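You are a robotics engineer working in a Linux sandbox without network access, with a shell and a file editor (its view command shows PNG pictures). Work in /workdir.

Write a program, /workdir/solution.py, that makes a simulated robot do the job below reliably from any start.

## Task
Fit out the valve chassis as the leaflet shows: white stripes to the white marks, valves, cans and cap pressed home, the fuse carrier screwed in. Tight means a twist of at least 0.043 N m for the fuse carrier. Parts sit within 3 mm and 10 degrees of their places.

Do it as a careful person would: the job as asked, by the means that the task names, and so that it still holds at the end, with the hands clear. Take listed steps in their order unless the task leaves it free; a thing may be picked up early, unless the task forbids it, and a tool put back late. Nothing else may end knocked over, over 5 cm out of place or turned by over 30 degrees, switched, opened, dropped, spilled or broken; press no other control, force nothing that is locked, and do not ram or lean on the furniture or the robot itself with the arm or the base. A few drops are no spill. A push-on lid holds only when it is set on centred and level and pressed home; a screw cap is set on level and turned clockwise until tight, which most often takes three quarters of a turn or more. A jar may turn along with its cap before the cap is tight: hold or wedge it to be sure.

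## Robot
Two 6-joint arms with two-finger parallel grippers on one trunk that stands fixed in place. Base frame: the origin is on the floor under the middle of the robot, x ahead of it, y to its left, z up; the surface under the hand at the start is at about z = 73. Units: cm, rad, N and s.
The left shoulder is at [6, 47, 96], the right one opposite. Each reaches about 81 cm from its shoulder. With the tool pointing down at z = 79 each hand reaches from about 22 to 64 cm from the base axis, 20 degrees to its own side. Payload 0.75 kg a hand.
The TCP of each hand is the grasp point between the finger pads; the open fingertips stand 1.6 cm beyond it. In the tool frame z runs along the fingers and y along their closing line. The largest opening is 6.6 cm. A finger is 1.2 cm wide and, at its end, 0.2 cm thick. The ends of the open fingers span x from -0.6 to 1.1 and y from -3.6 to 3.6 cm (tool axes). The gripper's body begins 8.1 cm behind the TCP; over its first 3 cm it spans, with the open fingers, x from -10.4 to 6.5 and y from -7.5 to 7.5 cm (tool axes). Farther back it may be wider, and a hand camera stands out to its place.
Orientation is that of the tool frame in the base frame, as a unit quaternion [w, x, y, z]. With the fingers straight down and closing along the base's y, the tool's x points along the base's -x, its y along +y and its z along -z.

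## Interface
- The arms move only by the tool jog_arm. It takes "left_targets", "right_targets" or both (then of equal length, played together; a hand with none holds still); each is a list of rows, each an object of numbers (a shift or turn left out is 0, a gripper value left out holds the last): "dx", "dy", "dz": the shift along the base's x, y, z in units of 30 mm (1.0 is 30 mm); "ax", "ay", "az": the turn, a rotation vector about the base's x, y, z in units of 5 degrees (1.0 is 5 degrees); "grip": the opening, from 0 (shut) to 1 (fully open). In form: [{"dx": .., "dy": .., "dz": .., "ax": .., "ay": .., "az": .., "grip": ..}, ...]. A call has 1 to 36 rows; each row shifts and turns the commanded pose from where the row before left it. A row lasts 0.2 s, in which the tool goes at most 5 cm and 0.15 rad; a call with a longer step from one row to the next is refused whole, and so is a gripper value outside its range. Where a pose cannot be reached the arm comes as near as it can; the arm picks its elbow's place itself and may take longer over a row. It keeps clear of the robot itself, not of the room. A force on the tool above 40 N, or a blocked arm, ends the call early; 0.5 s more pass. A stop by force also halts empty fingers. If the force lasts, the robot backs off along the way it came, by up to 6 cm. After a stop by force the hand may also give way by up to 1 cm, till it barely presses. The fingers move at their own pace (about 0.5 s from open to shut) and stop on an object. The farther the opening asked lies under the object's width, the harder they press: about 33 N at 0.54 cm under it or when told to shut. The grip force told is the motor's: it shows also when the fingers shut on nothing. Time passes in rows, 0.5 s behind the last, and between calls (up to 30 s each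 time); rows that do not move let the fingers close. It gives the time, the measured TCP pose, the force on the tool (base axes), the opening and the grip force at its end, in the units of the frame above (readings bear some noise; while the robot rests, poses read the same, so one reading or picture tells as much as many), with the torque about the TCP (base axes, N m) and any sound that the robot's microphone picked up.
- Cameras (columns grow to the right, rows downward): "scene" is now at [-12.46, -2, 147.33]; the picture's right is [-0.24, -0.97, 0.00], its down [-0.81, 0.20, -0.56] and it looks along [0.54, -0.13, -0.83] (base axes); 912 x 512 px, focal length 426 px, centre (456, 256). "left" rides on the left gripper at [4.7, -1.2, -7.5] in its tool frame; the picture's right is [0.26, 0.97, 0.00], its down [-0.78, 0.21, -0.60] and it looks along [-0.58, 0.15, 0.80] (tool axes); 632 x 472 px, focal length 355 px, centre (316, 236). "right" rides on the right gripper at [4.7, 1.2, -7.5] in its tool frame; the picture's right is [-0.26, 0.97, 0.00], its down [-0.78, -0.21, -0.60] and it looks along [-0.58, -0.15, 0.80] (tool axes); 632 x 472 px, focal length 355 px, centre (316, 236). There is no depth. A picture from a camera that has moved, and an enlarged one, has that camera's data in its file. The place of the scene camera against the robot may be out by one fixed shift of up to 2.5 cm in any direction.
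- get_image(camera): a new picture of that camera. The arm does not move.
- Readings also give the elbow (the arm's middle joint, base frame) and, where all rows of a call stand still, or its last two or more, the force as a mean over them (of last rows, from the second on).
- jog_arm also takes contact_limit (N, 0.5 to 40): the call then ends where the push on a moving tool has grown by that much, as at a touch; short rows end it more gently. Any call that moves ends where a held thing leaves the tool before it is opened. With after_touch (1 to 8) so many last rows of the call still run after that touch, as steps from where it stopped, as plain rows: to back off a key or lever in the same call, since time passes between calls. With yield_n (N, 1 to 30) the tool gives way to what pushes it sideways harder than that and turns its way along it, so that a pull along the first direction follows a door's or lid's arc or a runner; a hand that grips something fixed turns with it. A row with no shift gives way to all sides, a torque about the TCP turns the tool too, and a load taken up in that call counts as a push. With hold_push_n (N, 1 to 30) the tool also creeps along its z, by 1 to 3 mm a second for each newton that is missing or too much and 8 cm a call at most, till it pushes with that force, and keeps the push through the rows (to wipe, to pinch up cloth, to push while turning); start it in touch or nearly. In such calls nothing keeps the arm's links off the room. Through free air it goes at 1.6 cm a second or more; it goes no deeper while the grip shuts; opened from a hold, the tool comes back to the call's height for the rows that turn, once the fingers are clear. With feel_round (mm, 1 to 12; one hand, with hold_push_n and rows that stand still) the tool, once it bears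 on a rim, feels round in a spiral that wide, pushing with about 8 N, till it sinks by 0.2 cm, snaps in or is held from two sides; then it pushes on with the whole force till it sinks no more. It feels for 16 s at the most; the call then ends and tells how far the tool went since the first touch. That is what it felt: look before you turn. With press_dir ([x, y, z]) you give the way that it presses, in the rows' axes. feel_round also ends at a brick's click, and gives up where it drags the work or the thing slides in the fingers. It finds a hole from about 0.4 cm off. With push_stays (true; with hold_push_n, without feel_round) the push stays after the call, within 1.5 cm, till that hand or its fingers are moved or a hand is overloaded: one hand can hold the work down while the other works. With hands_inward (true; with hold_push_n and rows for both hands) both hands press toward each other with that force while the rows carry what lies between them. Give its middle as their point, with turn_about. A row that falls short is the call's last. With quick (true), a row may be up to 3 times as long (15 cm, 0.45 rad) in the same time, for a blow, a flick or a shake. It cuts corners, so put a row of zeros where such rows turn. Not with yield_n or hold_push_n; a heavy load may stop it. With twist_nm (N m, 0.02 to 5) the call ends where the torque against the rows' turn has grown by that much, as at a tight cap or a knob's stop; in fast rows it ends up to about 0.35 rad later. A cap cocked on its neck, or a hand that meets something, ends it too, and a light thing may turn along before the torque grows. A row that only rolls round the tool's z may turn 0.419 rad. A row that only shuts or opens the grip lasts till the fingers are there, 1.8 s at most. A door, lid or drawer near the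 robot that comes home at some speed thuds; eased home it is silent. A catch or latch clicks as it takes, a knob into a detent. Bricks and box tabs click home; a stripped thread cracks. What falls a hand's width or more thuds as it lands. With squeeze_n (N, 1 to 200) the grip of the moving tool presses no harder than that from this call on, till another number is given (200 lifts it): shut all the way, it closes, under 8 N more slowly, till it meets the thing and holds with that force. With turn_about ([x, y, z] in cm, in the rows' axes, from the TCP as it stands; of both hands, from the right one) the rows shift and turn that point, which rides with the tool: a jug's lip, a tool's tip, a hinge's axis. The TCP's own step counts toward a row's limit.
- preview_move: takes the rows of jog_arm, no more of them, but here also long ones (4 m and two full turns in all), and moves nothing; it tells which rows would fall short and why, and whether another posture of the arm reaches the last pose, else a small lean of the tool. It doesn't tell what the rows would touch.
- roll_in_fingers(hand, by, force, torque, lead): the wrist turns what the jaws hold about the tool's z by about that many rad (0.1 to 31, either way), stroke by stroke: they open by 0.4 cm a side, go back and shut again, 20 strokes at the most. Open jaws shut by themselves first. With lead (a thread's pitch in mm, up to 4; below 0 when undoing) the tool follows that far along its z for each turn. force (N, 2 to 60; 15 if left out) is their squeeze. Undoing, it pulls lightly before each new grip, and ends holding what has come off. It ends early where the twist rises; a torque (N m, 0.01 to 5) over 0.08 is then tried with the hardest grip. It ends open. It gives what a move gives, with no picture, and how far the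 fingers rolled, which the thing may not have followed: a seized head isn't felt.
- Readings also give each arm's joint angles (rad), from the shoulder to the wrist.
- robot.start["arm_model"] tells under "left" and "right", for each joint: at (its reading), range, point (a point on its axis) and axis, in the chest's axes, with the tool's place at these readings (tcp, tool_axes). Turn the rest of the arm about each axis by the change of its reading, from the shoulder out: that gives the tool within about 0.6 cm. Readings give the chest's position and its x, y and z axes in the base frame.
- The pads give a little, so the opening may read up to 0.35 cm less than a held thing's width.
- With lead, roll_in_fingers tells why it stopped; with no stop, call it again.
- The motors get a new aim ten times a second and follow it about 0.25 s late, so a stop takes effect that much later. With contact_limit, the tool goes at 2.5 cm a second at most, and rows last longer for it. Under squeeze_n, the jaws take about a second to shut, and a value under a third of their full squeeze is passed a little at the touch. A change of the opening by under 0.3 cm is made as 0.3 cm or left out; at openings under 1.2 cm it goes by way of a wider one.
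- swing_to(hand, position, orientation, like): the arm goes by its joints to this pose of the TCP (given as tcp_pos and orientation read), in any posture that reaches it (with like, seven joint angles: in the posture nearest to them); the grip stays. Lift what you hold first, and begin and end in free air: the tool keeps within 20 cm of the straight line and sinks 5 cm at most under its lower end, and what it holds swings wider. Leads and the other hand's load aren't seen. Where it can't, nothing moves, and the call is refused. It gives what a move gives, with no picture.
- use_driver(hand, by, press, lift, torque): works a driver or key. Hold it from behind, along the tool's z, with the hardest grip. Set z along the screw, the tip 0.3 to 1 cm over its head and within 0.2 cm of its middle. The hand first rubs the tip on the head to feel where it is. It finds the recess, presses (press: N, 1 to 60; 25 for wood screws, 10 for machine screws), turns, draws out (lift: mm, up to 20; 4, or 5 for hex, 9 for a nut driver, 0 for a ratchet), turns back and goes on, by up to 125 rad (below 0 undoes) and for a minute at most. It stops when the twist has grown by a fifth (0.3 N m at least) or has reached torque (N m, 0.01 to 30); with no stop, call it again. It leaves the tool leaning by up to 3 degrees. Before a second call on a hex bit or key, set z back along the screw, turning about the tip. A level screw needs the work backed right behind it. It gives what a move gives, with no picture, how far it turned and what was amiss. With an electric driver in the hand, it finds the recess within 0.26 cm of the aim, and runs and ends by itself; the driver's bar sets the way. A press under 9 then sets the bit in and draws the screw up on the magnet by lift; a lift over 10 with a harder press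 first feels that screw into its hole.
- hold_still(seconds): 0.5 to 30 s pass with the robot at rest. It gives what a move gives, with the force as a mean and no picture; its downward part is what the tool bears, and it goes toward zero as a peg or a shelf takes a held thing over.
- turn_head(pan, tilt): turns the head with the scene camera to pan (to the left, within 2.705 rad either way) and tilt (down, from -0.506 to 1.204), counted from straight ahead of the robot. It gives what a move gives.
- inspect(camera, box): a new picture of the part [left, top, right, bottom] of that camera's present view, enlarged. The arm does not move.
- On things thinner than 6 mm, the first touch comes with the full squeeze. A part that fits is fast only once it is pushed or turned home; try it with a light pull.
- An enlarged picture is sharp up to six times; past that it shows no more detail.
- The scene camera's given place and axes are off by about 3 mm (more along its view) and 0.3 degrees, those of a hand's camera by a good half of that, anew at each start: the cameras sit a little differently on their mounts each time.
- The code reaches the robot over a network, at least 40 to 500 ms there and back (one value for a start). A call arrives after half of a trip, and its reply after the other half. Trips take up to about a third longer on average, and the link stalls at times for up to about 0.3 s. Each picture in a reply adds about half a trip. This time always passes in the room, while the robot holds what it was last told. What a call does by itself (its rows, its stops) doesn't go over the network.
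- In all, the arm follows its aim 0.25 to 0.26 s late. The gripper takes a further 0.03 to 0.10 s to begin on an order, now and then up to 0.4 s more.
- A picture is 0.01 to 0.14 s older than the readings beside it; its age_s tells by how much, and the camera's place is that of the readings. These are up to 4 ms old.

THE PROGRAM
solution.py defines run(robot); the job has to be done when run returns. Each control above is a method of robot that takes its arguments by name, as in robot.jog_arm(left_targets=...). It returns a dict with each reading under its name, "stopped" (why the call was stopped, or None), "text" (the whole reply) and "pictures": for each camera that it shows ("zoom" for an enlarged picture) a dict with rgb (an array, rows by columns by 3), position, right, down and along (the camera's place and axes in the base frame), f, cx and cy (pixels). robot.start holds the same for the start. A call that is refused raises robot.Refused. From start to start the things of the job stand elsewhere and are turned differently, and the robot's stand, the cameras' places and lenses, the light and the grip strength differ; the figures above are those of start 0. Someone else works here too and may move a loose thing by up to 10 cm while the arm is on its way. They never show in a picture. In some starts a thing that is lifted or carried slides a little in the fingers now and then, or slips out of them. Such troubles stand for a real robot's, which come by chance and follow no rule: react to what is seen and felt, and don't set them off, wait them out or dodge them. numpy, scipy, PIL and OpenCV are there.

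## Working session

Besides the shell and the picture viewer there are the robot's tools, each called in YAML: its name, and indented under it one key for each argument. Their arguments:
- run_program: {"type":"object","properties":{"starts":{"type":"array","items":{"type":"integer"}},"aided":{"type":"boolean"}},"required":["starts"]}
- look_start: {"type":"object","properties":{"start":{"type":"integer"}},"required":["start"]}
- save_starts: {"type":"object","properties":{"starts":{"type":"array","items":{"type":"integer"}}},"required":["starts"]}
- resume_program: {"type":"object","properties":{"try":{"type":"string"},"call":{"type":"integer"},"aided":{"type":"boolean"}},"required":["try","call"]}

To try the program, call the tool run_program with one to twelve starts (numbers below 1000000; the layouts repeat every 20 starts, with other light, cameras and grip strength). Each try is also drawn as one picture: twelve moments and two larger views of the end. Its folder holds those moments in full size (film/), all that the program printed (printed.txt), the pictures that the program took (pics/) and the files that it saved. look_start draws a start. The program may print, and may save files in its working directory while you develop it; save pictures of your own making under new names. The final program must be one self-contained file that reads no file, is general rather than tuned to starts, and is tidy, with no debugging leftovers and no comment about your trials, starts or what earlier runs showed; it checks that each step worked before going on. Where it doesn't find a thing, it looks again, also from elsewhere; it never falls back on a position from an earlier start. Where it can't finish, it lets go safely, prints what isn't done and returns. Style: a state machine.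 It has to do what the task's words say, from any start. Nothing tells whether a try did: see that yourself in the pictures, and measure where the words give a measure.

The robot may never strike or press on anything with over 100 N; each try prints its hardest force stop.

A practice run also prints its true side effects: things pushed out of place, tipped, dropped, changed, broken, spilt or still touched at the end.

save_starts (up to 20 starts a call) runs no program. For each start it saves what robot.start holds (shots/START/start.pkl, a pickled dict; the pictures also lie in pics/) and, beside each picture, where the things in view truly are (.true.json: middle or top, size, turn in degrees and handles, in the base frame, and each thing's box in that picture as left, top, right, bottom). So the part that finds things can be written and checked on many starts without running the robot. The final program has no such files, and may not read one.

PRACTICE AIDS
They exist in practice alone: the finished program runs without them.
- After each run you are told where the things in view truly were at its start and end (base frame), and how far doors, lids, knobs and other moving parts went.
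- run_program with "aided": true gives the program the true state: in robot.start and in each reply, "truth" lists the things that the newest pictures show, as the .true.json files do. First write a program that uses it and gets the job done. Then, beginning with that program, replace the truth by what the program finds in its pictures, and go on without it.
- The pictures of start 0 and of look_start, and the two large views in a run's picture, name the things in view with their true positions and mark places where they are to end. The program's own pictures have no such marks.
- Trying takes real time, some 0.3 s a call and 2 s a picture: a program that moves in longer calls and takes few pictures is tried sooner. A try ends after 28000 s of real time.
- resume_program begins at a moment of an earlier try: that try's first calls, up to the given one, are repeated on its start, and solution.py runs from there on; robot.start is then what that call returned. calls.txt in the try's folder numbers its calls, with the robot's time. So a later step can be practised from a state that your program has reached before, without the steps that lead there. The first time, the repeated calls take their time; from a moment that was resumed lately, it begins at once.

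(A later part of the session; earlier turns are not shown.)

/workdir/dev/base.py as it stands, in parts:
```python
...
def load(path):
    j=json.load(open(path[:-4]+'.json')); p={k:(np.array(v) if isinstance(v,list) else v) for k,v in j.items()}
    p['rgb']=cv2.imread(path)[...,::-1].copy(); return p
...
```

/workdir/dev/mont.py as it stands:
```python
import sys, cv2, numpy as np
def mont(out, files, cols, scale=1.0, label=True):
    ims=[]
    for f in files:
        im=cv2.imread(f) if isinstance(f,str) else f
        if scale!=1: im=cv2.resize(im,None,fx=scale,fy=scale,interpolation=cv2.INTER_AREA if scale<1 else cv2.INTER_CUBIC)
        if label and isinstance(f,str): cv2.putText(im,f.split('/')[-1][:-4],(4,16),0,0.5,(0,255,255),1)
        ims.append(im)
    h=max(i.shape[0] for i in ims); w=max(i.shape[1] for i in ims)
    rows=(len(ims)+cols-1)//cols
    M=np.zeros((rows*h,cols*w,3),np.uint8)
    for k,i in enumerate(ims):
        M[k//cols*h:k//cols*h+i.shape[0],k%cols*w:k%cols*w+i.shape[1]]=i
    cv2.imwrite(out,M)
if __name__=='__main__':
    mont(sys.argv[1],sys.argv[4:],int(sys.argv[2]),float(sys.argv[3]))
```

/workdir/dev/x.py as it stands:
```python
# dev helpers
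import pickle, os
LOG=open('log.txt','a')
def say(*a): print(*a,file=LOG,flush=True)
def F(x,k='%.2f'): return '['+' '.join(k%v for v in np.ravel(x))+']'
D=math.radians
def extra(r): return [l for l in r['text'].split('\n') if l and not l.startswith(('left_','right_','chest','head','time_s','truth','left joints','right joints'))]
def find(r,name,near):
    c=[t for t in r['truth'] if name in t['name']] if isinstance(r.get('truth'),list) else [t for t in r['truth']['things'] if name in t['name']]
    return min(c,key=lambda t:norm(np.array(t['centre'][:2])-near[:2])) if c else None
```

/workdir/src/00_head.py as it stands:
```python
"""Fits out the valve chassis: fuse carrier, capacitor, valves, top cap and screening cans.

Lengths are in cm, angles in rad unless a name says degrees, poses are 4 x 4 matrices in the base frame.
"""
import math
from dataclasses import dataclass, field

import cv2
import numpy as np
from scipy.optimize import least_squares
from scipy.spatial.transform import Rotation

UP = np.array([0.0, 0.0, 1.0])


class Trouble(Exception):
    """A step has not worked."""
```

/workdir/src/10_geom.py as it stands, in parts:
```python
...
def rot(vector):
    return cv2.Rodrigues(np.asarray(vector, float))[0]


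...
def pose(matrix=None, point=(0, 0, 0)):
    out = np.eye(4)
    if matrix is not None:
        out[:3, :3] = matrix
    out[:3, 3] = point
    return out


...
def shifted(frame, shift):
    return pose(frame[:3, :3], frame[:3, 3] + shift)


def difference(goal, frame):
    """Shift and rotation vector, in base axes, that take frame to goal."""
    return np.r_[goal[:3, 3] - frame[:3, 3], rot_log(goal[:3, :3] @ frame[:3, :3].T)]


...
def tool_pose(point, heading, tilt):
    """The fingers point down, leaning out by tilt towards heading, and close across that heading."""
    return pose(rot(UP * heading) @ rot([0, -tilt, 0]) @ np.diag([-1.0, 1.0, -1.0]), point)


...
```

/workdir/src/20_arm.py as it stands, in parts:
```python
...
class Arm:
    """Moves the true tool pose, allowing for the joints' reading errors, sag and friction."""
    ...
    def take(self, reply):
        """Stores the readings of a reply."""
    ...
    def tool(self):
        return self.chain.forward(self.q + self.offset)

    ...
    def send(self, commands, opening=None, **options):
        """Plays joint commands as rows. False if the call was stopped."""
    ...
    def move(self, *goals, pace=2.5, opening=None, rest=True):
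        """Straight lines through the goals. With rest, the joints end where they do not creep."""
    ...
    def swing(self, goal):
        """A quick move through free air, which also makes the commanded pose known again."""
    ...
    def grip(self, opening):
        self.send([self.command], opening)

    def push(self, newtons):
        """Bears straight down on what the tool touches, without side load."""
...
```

View /workdir/view/a.png

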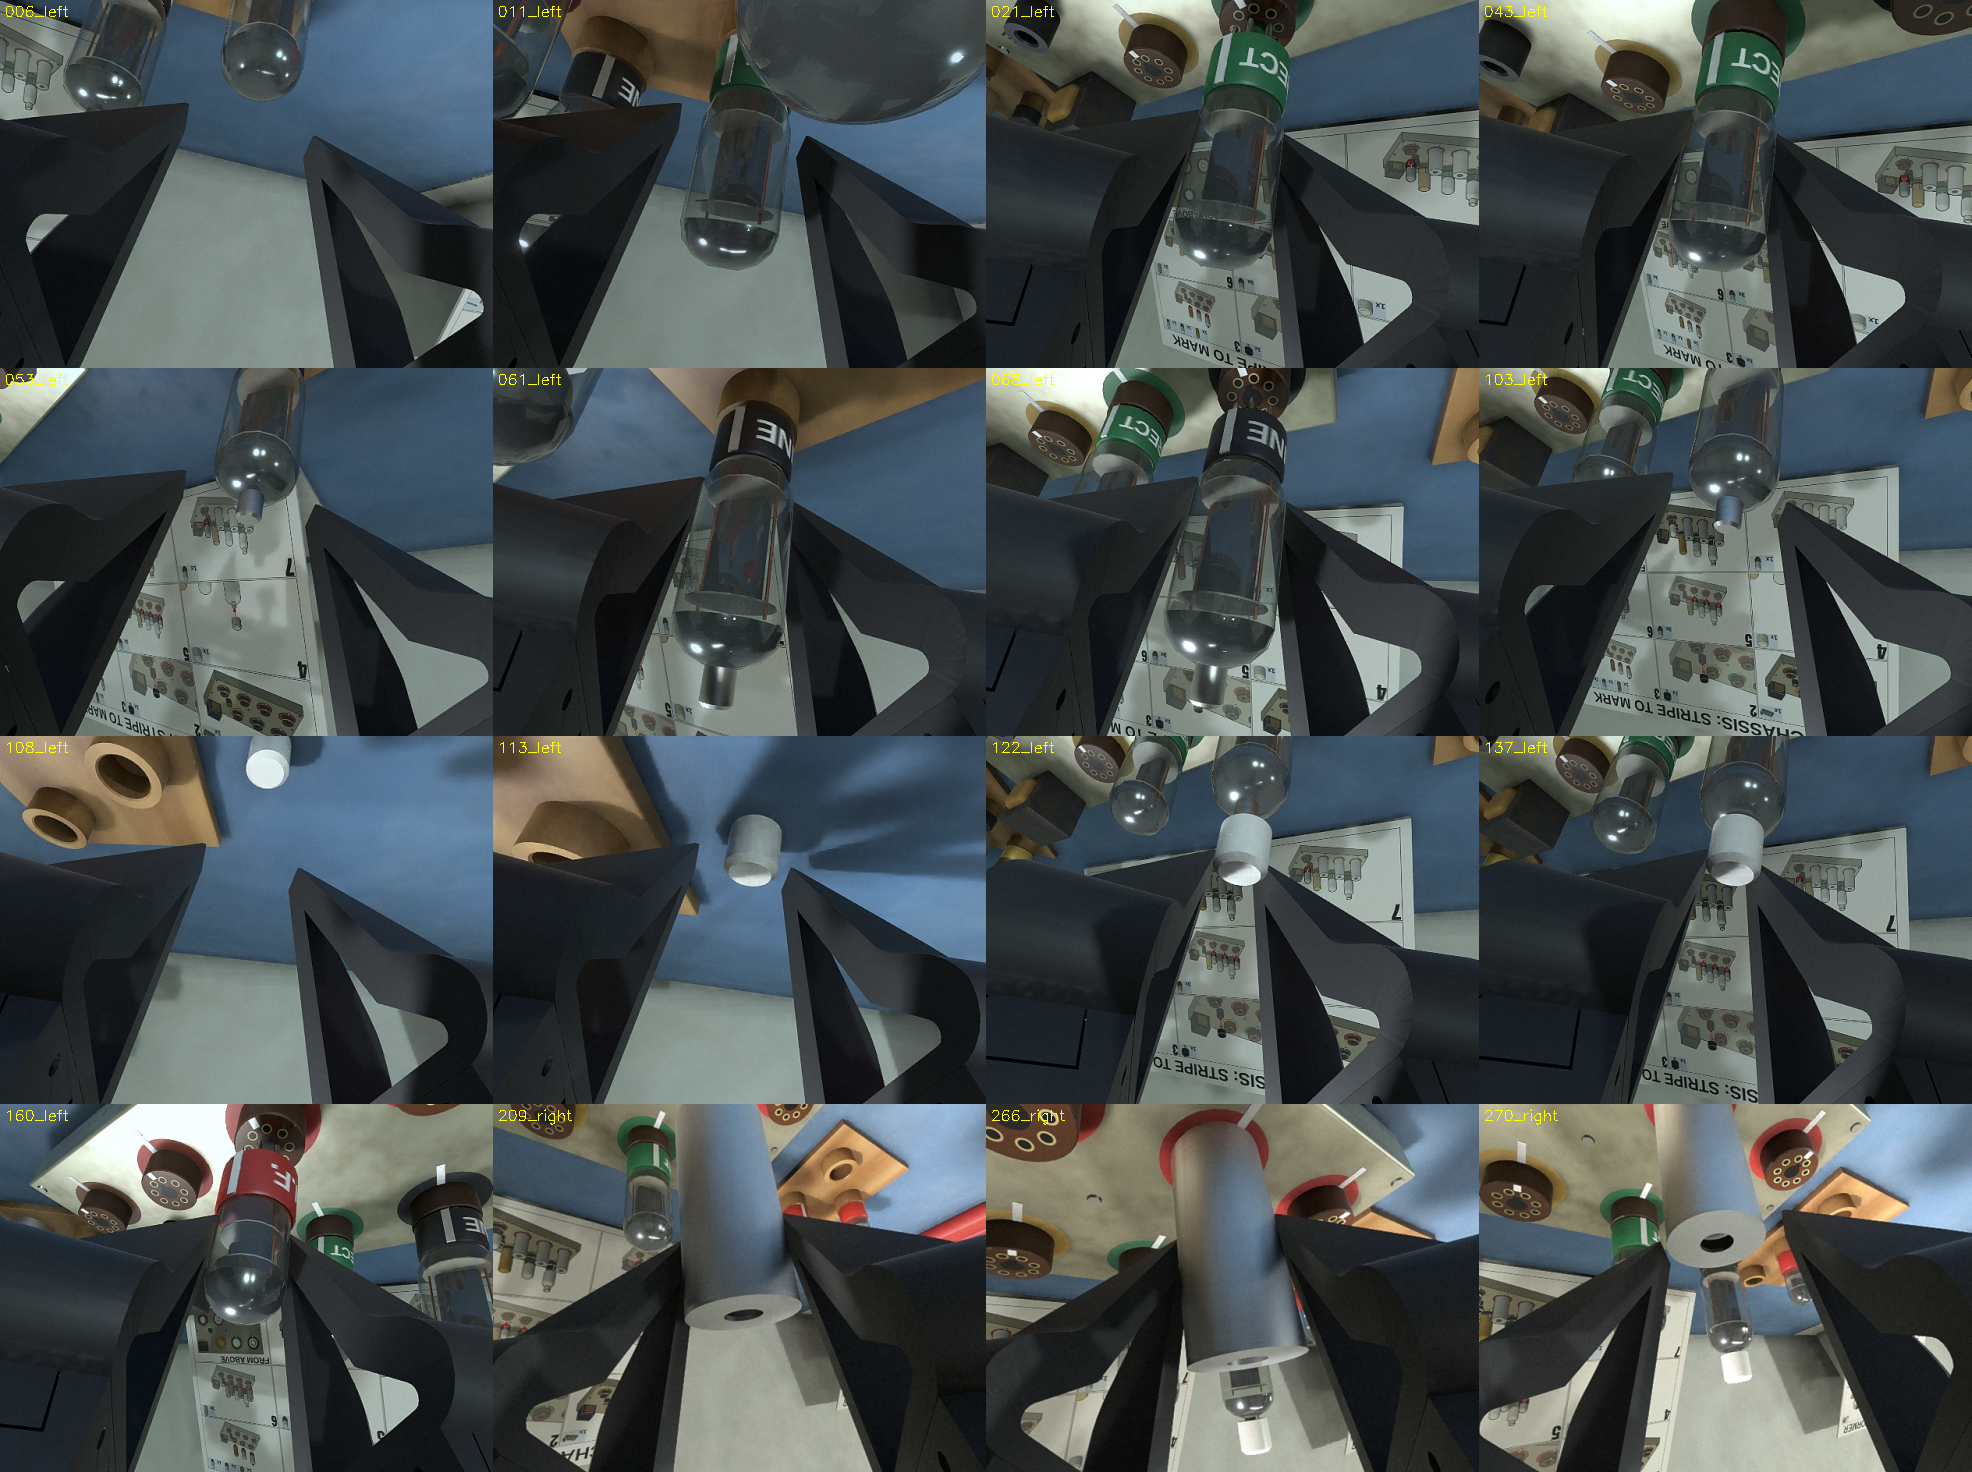

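```bash
cd /workdir/src; cat > /workdir/dev/t2.py <<'E'
CH=np.array([52.3,-3,76.])
def run(robot):
    st,lx,rx,*_=pickle.load(open('/workdir/runs/006_start0/log.pkl','rb'))
    L=Arm(robot,'left'); R=Arm(robot,'right'); L.offset=lx[:6]; R.offset=rx[:6]
    for a in (R,L): a.swing(tool_pose([32,28*a.sign,100],0,0))
    def job(a,name,P,foot,height,gh,dia,tilt,hp,hq,Q,entry,fmax,top=None):
        P=np.array([*P,foot+gh]); Q=CH+Q+UP*gh; G=tool_pose(P,D(hp),D(tilt)); H=tool_pose(Q,D(hq),D(tilt)); pic=lambda: robot.get_image(camera=a.side)
        def rep(tag,goal):
            t=find(a.reply,name,a.tool[:3,3]); e=difference(a.tool,goal)
            say('%-6s'%tag,'err',F(e[:3]),F(np.degrees(e[3:]),'%.1f'),'F',F(a.force,'%.1f'),F(a.reply[a.side+'_torque']),'op',a.opening,t and (t['centre'],t['yaw'],t['tilt']),extra(a.reply) or '')
        say('=====',name)
        a.move(shifted(G,UP*12),opening=dia+1.4); a.move(shifted(G,UP*6)); pic()
        for z in (3,1.2,0): a.move(shifted(G,UP*z),pace=1)
        rep('down',G); pic(); a.grip(0); a.send([a.command]*2); rep('grip',G); pic()
        a.move(shifted(a.tool,UP*2.5),pace=.5); rep('lift',shifted(G,UP*2.5))
        zt=max(85+gh,Q[2]+entry+2)
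        if name=='fuse': a.move(shifted(G,UP*(zt-P[2])),tool_pose([*Q[:2],zt],D(hq),D(10)),shifted(H,UP*4))
        else: a.move(shifted(G,UP*(zt-P[2])),shifted(H,UP*(zt-Q[2])))
        a.move(shifted(H,UP*(entry+1.6))); r=pic(); t=find(r,name,Q); rep('hover',shifted(H,UP*(entry+1.6)))
        e=np.array(t['centre'])+UP*(gh-height/2)-a.tool[:3,3]; H=shifted(H,-e); say('in hand',F(e))
        for z in (.8,.25): a.move(shifted(H,UP*(entry+z)),pace=.5); rep('near',shifted(H,UP*(entry+z)))
        pic()
        for i in range(60):
            z=a.tool[2,3]-H[2,3]
            if a.force[2]<3.5: a.move(shifted(H,UP*(z-(.25 if z<2 or z>entry-1 else .8))),pace=.5,rest=False); name=='fuse' and rep('step',H)
            else:
                f=min(a.force[2]+4,fmax+1); a.push(f); rep('push',H)
                if a.force[2]>fmax-.5 or 'snap' in a.reply['text']: break
        pic(); a.push(2); rep('ease',H)
        if name=='fuse':
            for k in range(4):
                r=robot.roll_in_fingers(hand=a.side,by=3.0,force=12,torque=.055,lead=1.0); a.take(r); rep('roll',H); pic()
            a.command=a.q+a.lag.mean(axis=0)
        else: a.grip(dia+1.0); rep('open',H)
        if top:
            X=np.array([*Q[:2],Q[2]-gh+height]); K=tool_pose(X,D(hq),D(tilt)); K=shifted(K,-K[:3,:3]@[.8,0,1.6])
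            a.move(shifted(H,UP*(K[2,3]-H[2,3]+1.5)),pace=1); a.move(shifted(K,UP*1.5),opening=top); a.move(shifted(K,UP*.7),pace=.5); pic()
            for i in range(30):
                z=a.tool[2,3]-K[2,3]
                if a.force[2]<3.5: a.move(shifted(K,UP*(z-.25)),pace=.5,rest=False); rep('step',K)
                else:
                    a.push(min(a.force[2]+4,36)); rep('push',K)
                    if a.force[2]>34 or 'snap' in a.reply['text']: break
            pic(); a.push(2); rep('ease',K)
        a.move(shifted(a.tool,UP*(min(height,4))),pace=1); pic(); rep('up',H); a.move(tool_pose([*Q[:2]-[2,0],95],D(hq),D(max(tilt,30))))
    def home(a): a.swing(tool_pose([36,28*a.sign,100],0,D(20)))
    job(R,'fuse',[57.3,-25.7],73.9,2.9,3.2,2.2,0,57,40,[-.18,-6.665,.7],1.5,6); home(R)
    job(R,'capac',[62.7,-29.3],74,8.6,7,2.9,30,35+2,35,[4.258,-2.634,.5],1.4,10,.1); home(R)
    job(L,'red',[51.6,17.7],74,7.1,5.3,2.9,25,-45+27,-45,[-4.007,9.867,.5],1.4,10,.8); home(L)
    job(R,'can',[48.4,-27.1],73.8,7.75,5,3.4,36,25,52,[-4.007,9.867,.45],7.1,10,2.); home(R)
E
cat 00_head.py 10_geom.py 20_arm.py 30_plan.py ../dev/x.py ../dev/t2.py > ../solution.py
```

```text
(no output)
```

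run_program:
  starts: [0]
  aided: true

```text
start 0: the program crashed; ended at 140 s after 40 calls; force stops 1, the hardest at 40 N; side effects: none; picture: runs/012_start0/film.png
truly, at the start (base frame, cm): fuse carrier middle [57.3, -25.7, 75.3], turned 57.0 degrees; black valve middle [64.6, 18.2, 79.2], turned -103.0 degrees; green valve middle [61.2, 24.1, 78.4], turned -43.0 degrees; plug-in capacitor middle [62.7, -29.3, 78.3], turned -88.0 degrees; white top cap middle [61.3, 30.1, 73.8], turned 121.0 degrees; red valve middle [51.6, 17.7, 77.6], turned -63.0 degrees; red valve middle [54.6, 23.8, 77.6], turned -128.0 degrees; red valve middle [58.1, 18.0, 77.6], turned -78.0 degrees; screening can middle [48.4, -27.1, 77.7], turned 57.0 degrees; screening can middle [54.0, -30.8, 77.7], turned 57.0 degrees; screening can middle [59.6, -34.4, 77.7], turned 57.0 degrees; brown valve middle [51.8, -22.2, 78.1], turned -153.0 degrees; small valve stand middle [55.6, -28.2, 74.2], turned -123.0 degrees; valve chassis middle [52.3, -3.0, 76.7], turned -90.0 degrees; valve stand middle [58.0, 21.0, 74.2], turned -88.0 degrees
truly, at the end (base frame, cm): fuse carrier middle [52.1, -9.6, 78.2], turned 138.0 degrees; black valve middle [64.6, 18.2, 79.2], turned -103.0 degrees; green valve middle [61.2, 24.1, 78.4], turned -43.0 degrees; plug-in capacitor middle [62.7, -29.3, 78.3], turned -88.0 degrees; white top cap middle [61.3, 30.1, 73.8], turned 121.0 degrees; red valve middle [51.6, 17.7, 77.6], turned -63.0 degrees; red valve middle [54.6, 23.8, 77.6], turned -128.0 degrees; red valve middle [58.1, 18.0, 77.6], turned -78.0 degrees; screening can middle [48.4, -27.1, 77.7], turned 57.0 degrees; screening can middle [54.0, -30.7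, 77.7], turned 57.0 degrees; screening can middle [59.6, -34.4, 77.7], turned 57.0 degrees; brown valve middle [51.8, -22.2, 78.1], turned -153.0 degrees; valve chassis middle [52.3, -3.0, 76.7], turned -90.0 degrees; small valve stand middle [55.6, -28.2, 74.2], turned -123.0 degrees; leaflet middle [81.1, -7.0, 86.3], turned -94.0 degrees; valve stand middle [58.0, 21.0, 74.2], turned -88.0 degrees
Traceback (most recent call last):
  File "solution.py", line 341, in run
    job(R,'fuse',[57.3,-25.7],73.9,2.9,3.2,2.2,0,57,40,[-.18,-6.665,.7],1.5,6); home(R)
    ~~~^^^^^^^^^^^^^^^^^^^^^^^^^^^^^^^^^^^^^^^^^^^^^^^^^^^^^^^^^^^^^^^^^^^^^^^
  File "solution.py", line 339, in job
    a.move(shifted(a.tool,UP*(min(height,4))),pace=1); pic(); rep('up',H); a.move(tool_pose([*Q[:2]-[2,0],95],D(hq),D(max(tilt,30))))
    ~~~~~~^^^^^^^^^^^^^^^^^^^^^^^^^^^^^^^^^^^^^^^^^^^
  File "solution.py", line 205, in move
    raise Trouble("a pose is out of the %s arm's reach" % self.side)
<run_path>.Trouble: a pose is out of the right arm's reach
```

```bash
cd /workdir; sed -e 's/\[ *-\?0\.0[0-9] -\?0\.0[0-9] -\?0\.0[0-9]\]/[~0]/g' runs/012_start0/log.txt;  ls runs/012_start0/pics | grep png | tr '\n' ' '
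```

```text
===== fuse
down   err [~0] [-0.0 0.0 -0.1] F [0.0 -0.3 -0.5] [~0] op 3.6 ([57.3, -25.7, 75.3], 57.0, 0) 
grip   err [~0] [0.0 0.0 -0.1] F [-0.4 -0.2 0.0] [~0] op 2.05 ([57.3, -25.8, 75.4], 57.0, 0) 
lift   err [0.06 0.03 -0.21] [0.1 -0.1 -0.1] F [2.7 1.9 -0.4] [~0] op 2.05 ([57.4, -25.7, 77.6], 57.0, 0) 
hover  err [-0.00 -0.07 -0.33] [-0.1 0.1 0.0] F [0.0 0.5 -0.4] [~0] op 2.05 ([52.1, -9.8, 80.9], 40.0, 0) 
in hand [~0]
near   err [0.03 -0.11 -0.44] [-0.2 0.2 -0.0] F [-1.3 0.5 -0.9] [~0] op 2.05 ([52.1, -9.8, 80.0], 40.0, 0) 
near   err [-0.07 -0.08 -0.57] [-0.1 0.1 -0.0] F [6.1 5.6 -1.2] [~0] op 2.05 ([52.1, -9.7, 79.2], 40.0, 0) 
step   err [-0.12 -0.06 1.19] [-0.2 0.2 0.3] F [-3.2 -2.2 0.7] [~0] op 2.05 ([52.0, -9.7, 79.3], 40.0, 0) 
step   err [-0.13 -0.05 0.82] [-0.1 0.2 0.0] F [1.5 1.6 0.4] [~0] op 2.05 ([52.0, -9.7, 78.9], 40.0, 0) 
step   err [-0.15 -0.02 0.40] [-0.3 0.3 0.1] F [0.5 0.4 1.2] [-0.08 0.12 0.01] op 2.04 ([52.1, -9.6, 78.5], 44.0, 0) 
step   err [-0.15 0.01 0.55] [-0.3 0.4 0.1] F [-7.8 -6.0 0.6] [~0] op 2.04 ([52.1, -9.6, 78.6], 45.0, 0) 
step   err [-0.13 -0.01 0.40] [-0.0 0.2 0.2] F [2.0 2.0 1.1] [-0.07 0.11 0.00] op 2.04 ([52.1, -9.6, 78.5], 45.0, 0) 
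step   err [-0.14 -0.02 0.41] [-0.1 0.2 -0.0] F [-6.2 -4.7 1.4] [~0] op 2.04 ([52.1, -9.6, 78.5], 44.0, 0) 
step   err [-0.14 -0.01 0.41] [-0.2 0.4 -0.0] F [-7.9 -5.7 2.4] [~0] op 2.04 ([52.1, -9.6, 78.5], 44.0, 0) 
step   err [-0.13 0.01 0.38] [-0.2 0.2 0.1] F [-7.9 -5.4 9.5] [-0.10 0.21 0.01] op 2.04 ([52.1, -9.6, 78.5], 45.0, 0) 
push   err [-0.18 -0.01 0.42] [0.4 0.7 -0.2] F [-3.3 -3.9 1.5] [0.01 -0.13 -0.02] op 2.04 ([52.0, -9.6, 78.5], 44.0, 1) 
step   err [-0.15 0.01 0.40] [-0.2 0.1 0.1] F [-2.6 -1.6 8.4] [-0.10 0.16 0.01] op 2.04 ([52.1, -9.6, 78.5], 45.0, 0) 
push   err [-0.15 -0.01 0.41] [0.2 0.1 -0.1] F [0.9 -0.0 9.5] [-0.23 0.07 0.03] op 2.04 ([52.1, -9.6, 78.5], 44.0, 0) 
ease   err [-0.09 0.05 0.83] [-0.3 -0.3 0.3] F [-4.5 -3.2 0.0] [~0] op 2.04 ([52.1, -9.6, 78.9], 47.0, 1) ['stops so far: 1, the hardest at 40 N', 'stopped in row 4 (right hand): the force on the tool passed its limit at 40 N (the readings are from after the stop); the commanded pose is now the measured one']
roll   err [-0.00 0.08 0.17] [-0.2 -0.8 -51.8] F [2.6 1.6 -0.3] [~0] op 3.26 ([52.1, -9.6, 78.4], -115.0, 0) ['stops so far: 1, the hardest at 40 N', 'fingers rolled: 3.002', 'strokes: 3']
roll   err [-0.07 0.15 -0.12] [0.4 -0.1 -150.6] F [0.8 1.0 1.0] [~0] op 3.3 ([52.1, -9.6, 78.4], 75.0, 0) ['stops so far: 1, the hardest at 40 N', 'fingers rolled: 3.002', 'strokes: 3']
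roll   err [-0.10 0.00 0.09] [0.2 -0.3 -143.1] F [0.2 0.3 -0.5] [~0] op 5.39 ([52.1, -9.6, 78.3], -95.0, 0) ['stops so far: 1, the hardest at 40 N', 'fingers rolled: 3.002', 'strokes: 3']
roll   err [-0.15 0.06 1.37] [0.5 -0.1 -174.7] F [-0.2 0.1 0.5] [~0] op 0.01 ([52.1, -9.6, 78.2], 138.0, 0) ['stops so far: 1, the hardest at 40 N', 'fingers rolled: 2.269', 'strokes: 2', 'stopped: the grip shut on nothing']
000_left.png 000_right.png 000_scene.png 006_right.png 011_right.png 014_right.png 020_right.png 023_right.png 038_right.png 042_right.png 045_right.png 048_right.png 051_right.png 
```

```bash
cd /workdir; P=runs/012_start0/pics; python3 dev/mont.py view/a.png 3 1 $P/011_right.png $P/020_right.png $P/038_right.png $P/042_right.png $P/045_right.png $P/048_right.png; tail -12 runs/012_start0/calls.txt | cut -c1-250
```

```text
29 43.5 s jog_arm
30 45.0 s jog_arm
31 45.1 s get_image
32 46.9 s jog_arm
33 63.1 s roll_in_fingers
34 63.2 s get_image
35 80.4 s roll_in_fingers
36 80.5 s get_image
37 110.6 s roll_in_fingers
38 110.7 s get_image
39 139.9 s roll_in_fingers
40 140.0 s get_image
```

View /workdir/view/a.png

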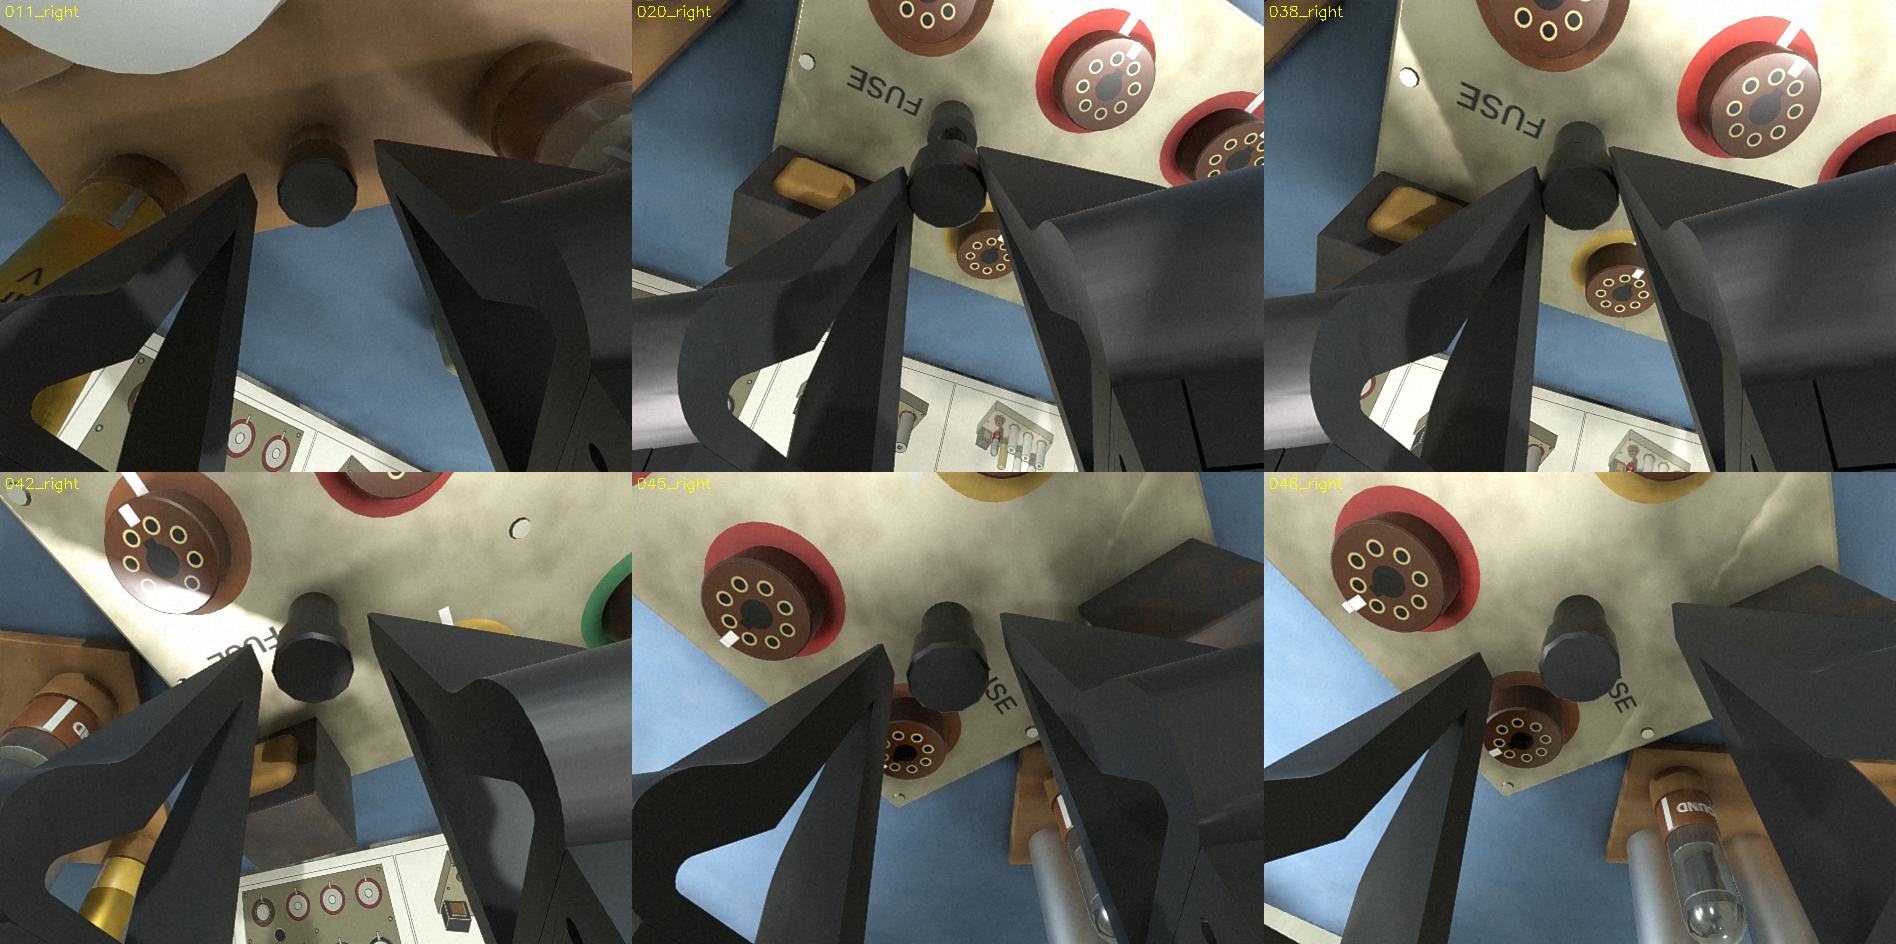

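```bash
cd /workdir/src; python3 - <<'E'
s=open('/workdir/dev/t2.py').read()
s=s.replace("""        pic(); a.push(2); rep('ease',H)
        if name=='fuse':
            for k in range(4):
                r=robot.roll_in_fingers(hand=a.side,by=3.0,force=12,torque=.055,lead=1.0); a.take(r); rep('roll',H); pic()
            a.command=a.q+a.lag.mean(axis=0)
        else: a.grip(dia+1.0); rep('open',H)
""","""        pic()
        if name=='fuse':
            a.grip(3.0); K=shifted(H,UP*.35); done=0
            for k in range(7):
                K0=K@pose(rot([0,0,-1.2])); a.move(shifted(K0,UP*1)); a.move(K0,pace=.5); rep('back',K0); pic()
                a.send([a.command]*2,0,squeeze_n=10 if not done else 200); a.send([a.command]*3); rep('shut',K0); out=[]
                for i in range(16):
                    c=a.command+[0,0,0,0,0,.15]; a.send([c]); t=find(a.reply,name,Q); out.append('%d/%.2f/%.0f/%d%s'%(t['yaw'],a.torques[5],(a.command-a.q)[5]*1e3,a.reply['right_grip_force'],extra(a.reply) or ''))
                    if abs(a.torques[5])>.09: done+=1
                say(*out); rep('rolled',K0); a.grip(3.0)
                if done>20: break
            a.send([a.command],3.0,squeeze_n=200)
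        else: a.push(2); rep('ease',H); a.grip(dia+1.0); rep('open',H)
""")
s=s.replace("""            if a.force[2]<3.5: a.move(shifted(H""","""            if name=='fuse' and (z<.45 or a.force[2]>3): break
            if a.force[2]<3.5: a.move(shifted(H""")
s=s.replace("a.move(tool_pose([*Q[:2]-[2,0],95],D(hq),D(max(tilt,30))))","a.move(tool_pose([*Q[:2]-[4,4*-a.sign],92],D(hq),D(max(tilt,30))))")
open('/workdir/dev/t2.py','w').write(s)
E
cat 00_head.py 10_geom.py 20_arm.py 30_plan.py ../dev/x.py ../dev/t2.py > ../solution.py
```

```text
(no output)
```

run_program:
  starts: [0]
  aided: true

```text
start 0: the program ran to its end; ended at 510 s after 364 calls; force stops 0; side effects: none; picture: runs/013_start0/film.png
truly, at the start (base frame, cm): fuse carrier middle [57.3, -25.7, 75.3], turned 57.0 degrees; black valve middle [64.6, 18.2, 79.2], turned -103.0 degrees; green valve middle [61.2, 24.1, 78.4], turned -43.0 degrees; plug-in capacitor middle [62.7, -29.3, 78.3], turned -88.0 degrees; white top cap middle [61.3, 30.1, 73.8], turned 121.0 degrees; red valve middle [51.6, 17.7, 77.6], turned -63.0 degrees; red valve middle [54.6, 23.8, 77.6], turned -128.0 degrees; red valve middle [58.1, 18.0, 77.6], turned -78.0 degrees; screening can middle [48.4, -27.1, 77.7], turned 57.0 degrees; screening can middle [54.0, -30.8, 77.7], turned 57.0 degrees; screening can middle [59.6, -34.4, 77.7], turned 57.0 degrees; brown valve middle [51.8, -22.2, 78.1], turned -153.0 degrees; small valve stand middle [55.6, -28.2, 74.2], turned -123.0 degrees; valve chassis middle [52.3, -3.0, 76.7], turned -90.0 degrees; valve stand middle [58.0, 21.0, 74.2], turned -88.0 degrees
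truly, at the end (base frame, cm): fuse carrier middle [52.1, -9.6, 78.3], turned -11.0 degrees; black valve middle [64.6, 18.2, 79.2], turned -103.0 degrees; green valve middle [61.2, 24.1, 78.4], turned -43.0 degrees; plug-in capacitor middle [56.5, -5.6, 80.8], turned -90.0 degrees; white top cap middle [61.3, 30.1, 73.8], turned 121.0 degrees; red valve middle [48.3, 6.8, 80.1], turned -91.0 degrees; red valve middle [54.6, 23.8, 77.6], turned -128.0 degrees; red valve middle [58.1, 18.0, 77.6], turned -78.0 degrees; screening can middle [48.3, 6.8, 80.3], turned 87.0 degrees; screening can middle [54.0, -30.8, 77.7], turned 57.0 degrees; screening can middle [59.6, -34.5, 77.7], turned 57.0 degrees; brown valve middle [51.9, -22.2, 78.1], turned -153.0 degrees; small valve stand middle [55.6, -28.3, 74.2], turned -123.0 degrees; valve stand middle [58.0, 21.0, 74.2], turned -88.0 degrees; scrap tray middle [51.8, 49.0, 74.2], turned -90.0 degrees; valve chassis middle [52.3, -3.0, 76.7], turned -90.0 degrees
```

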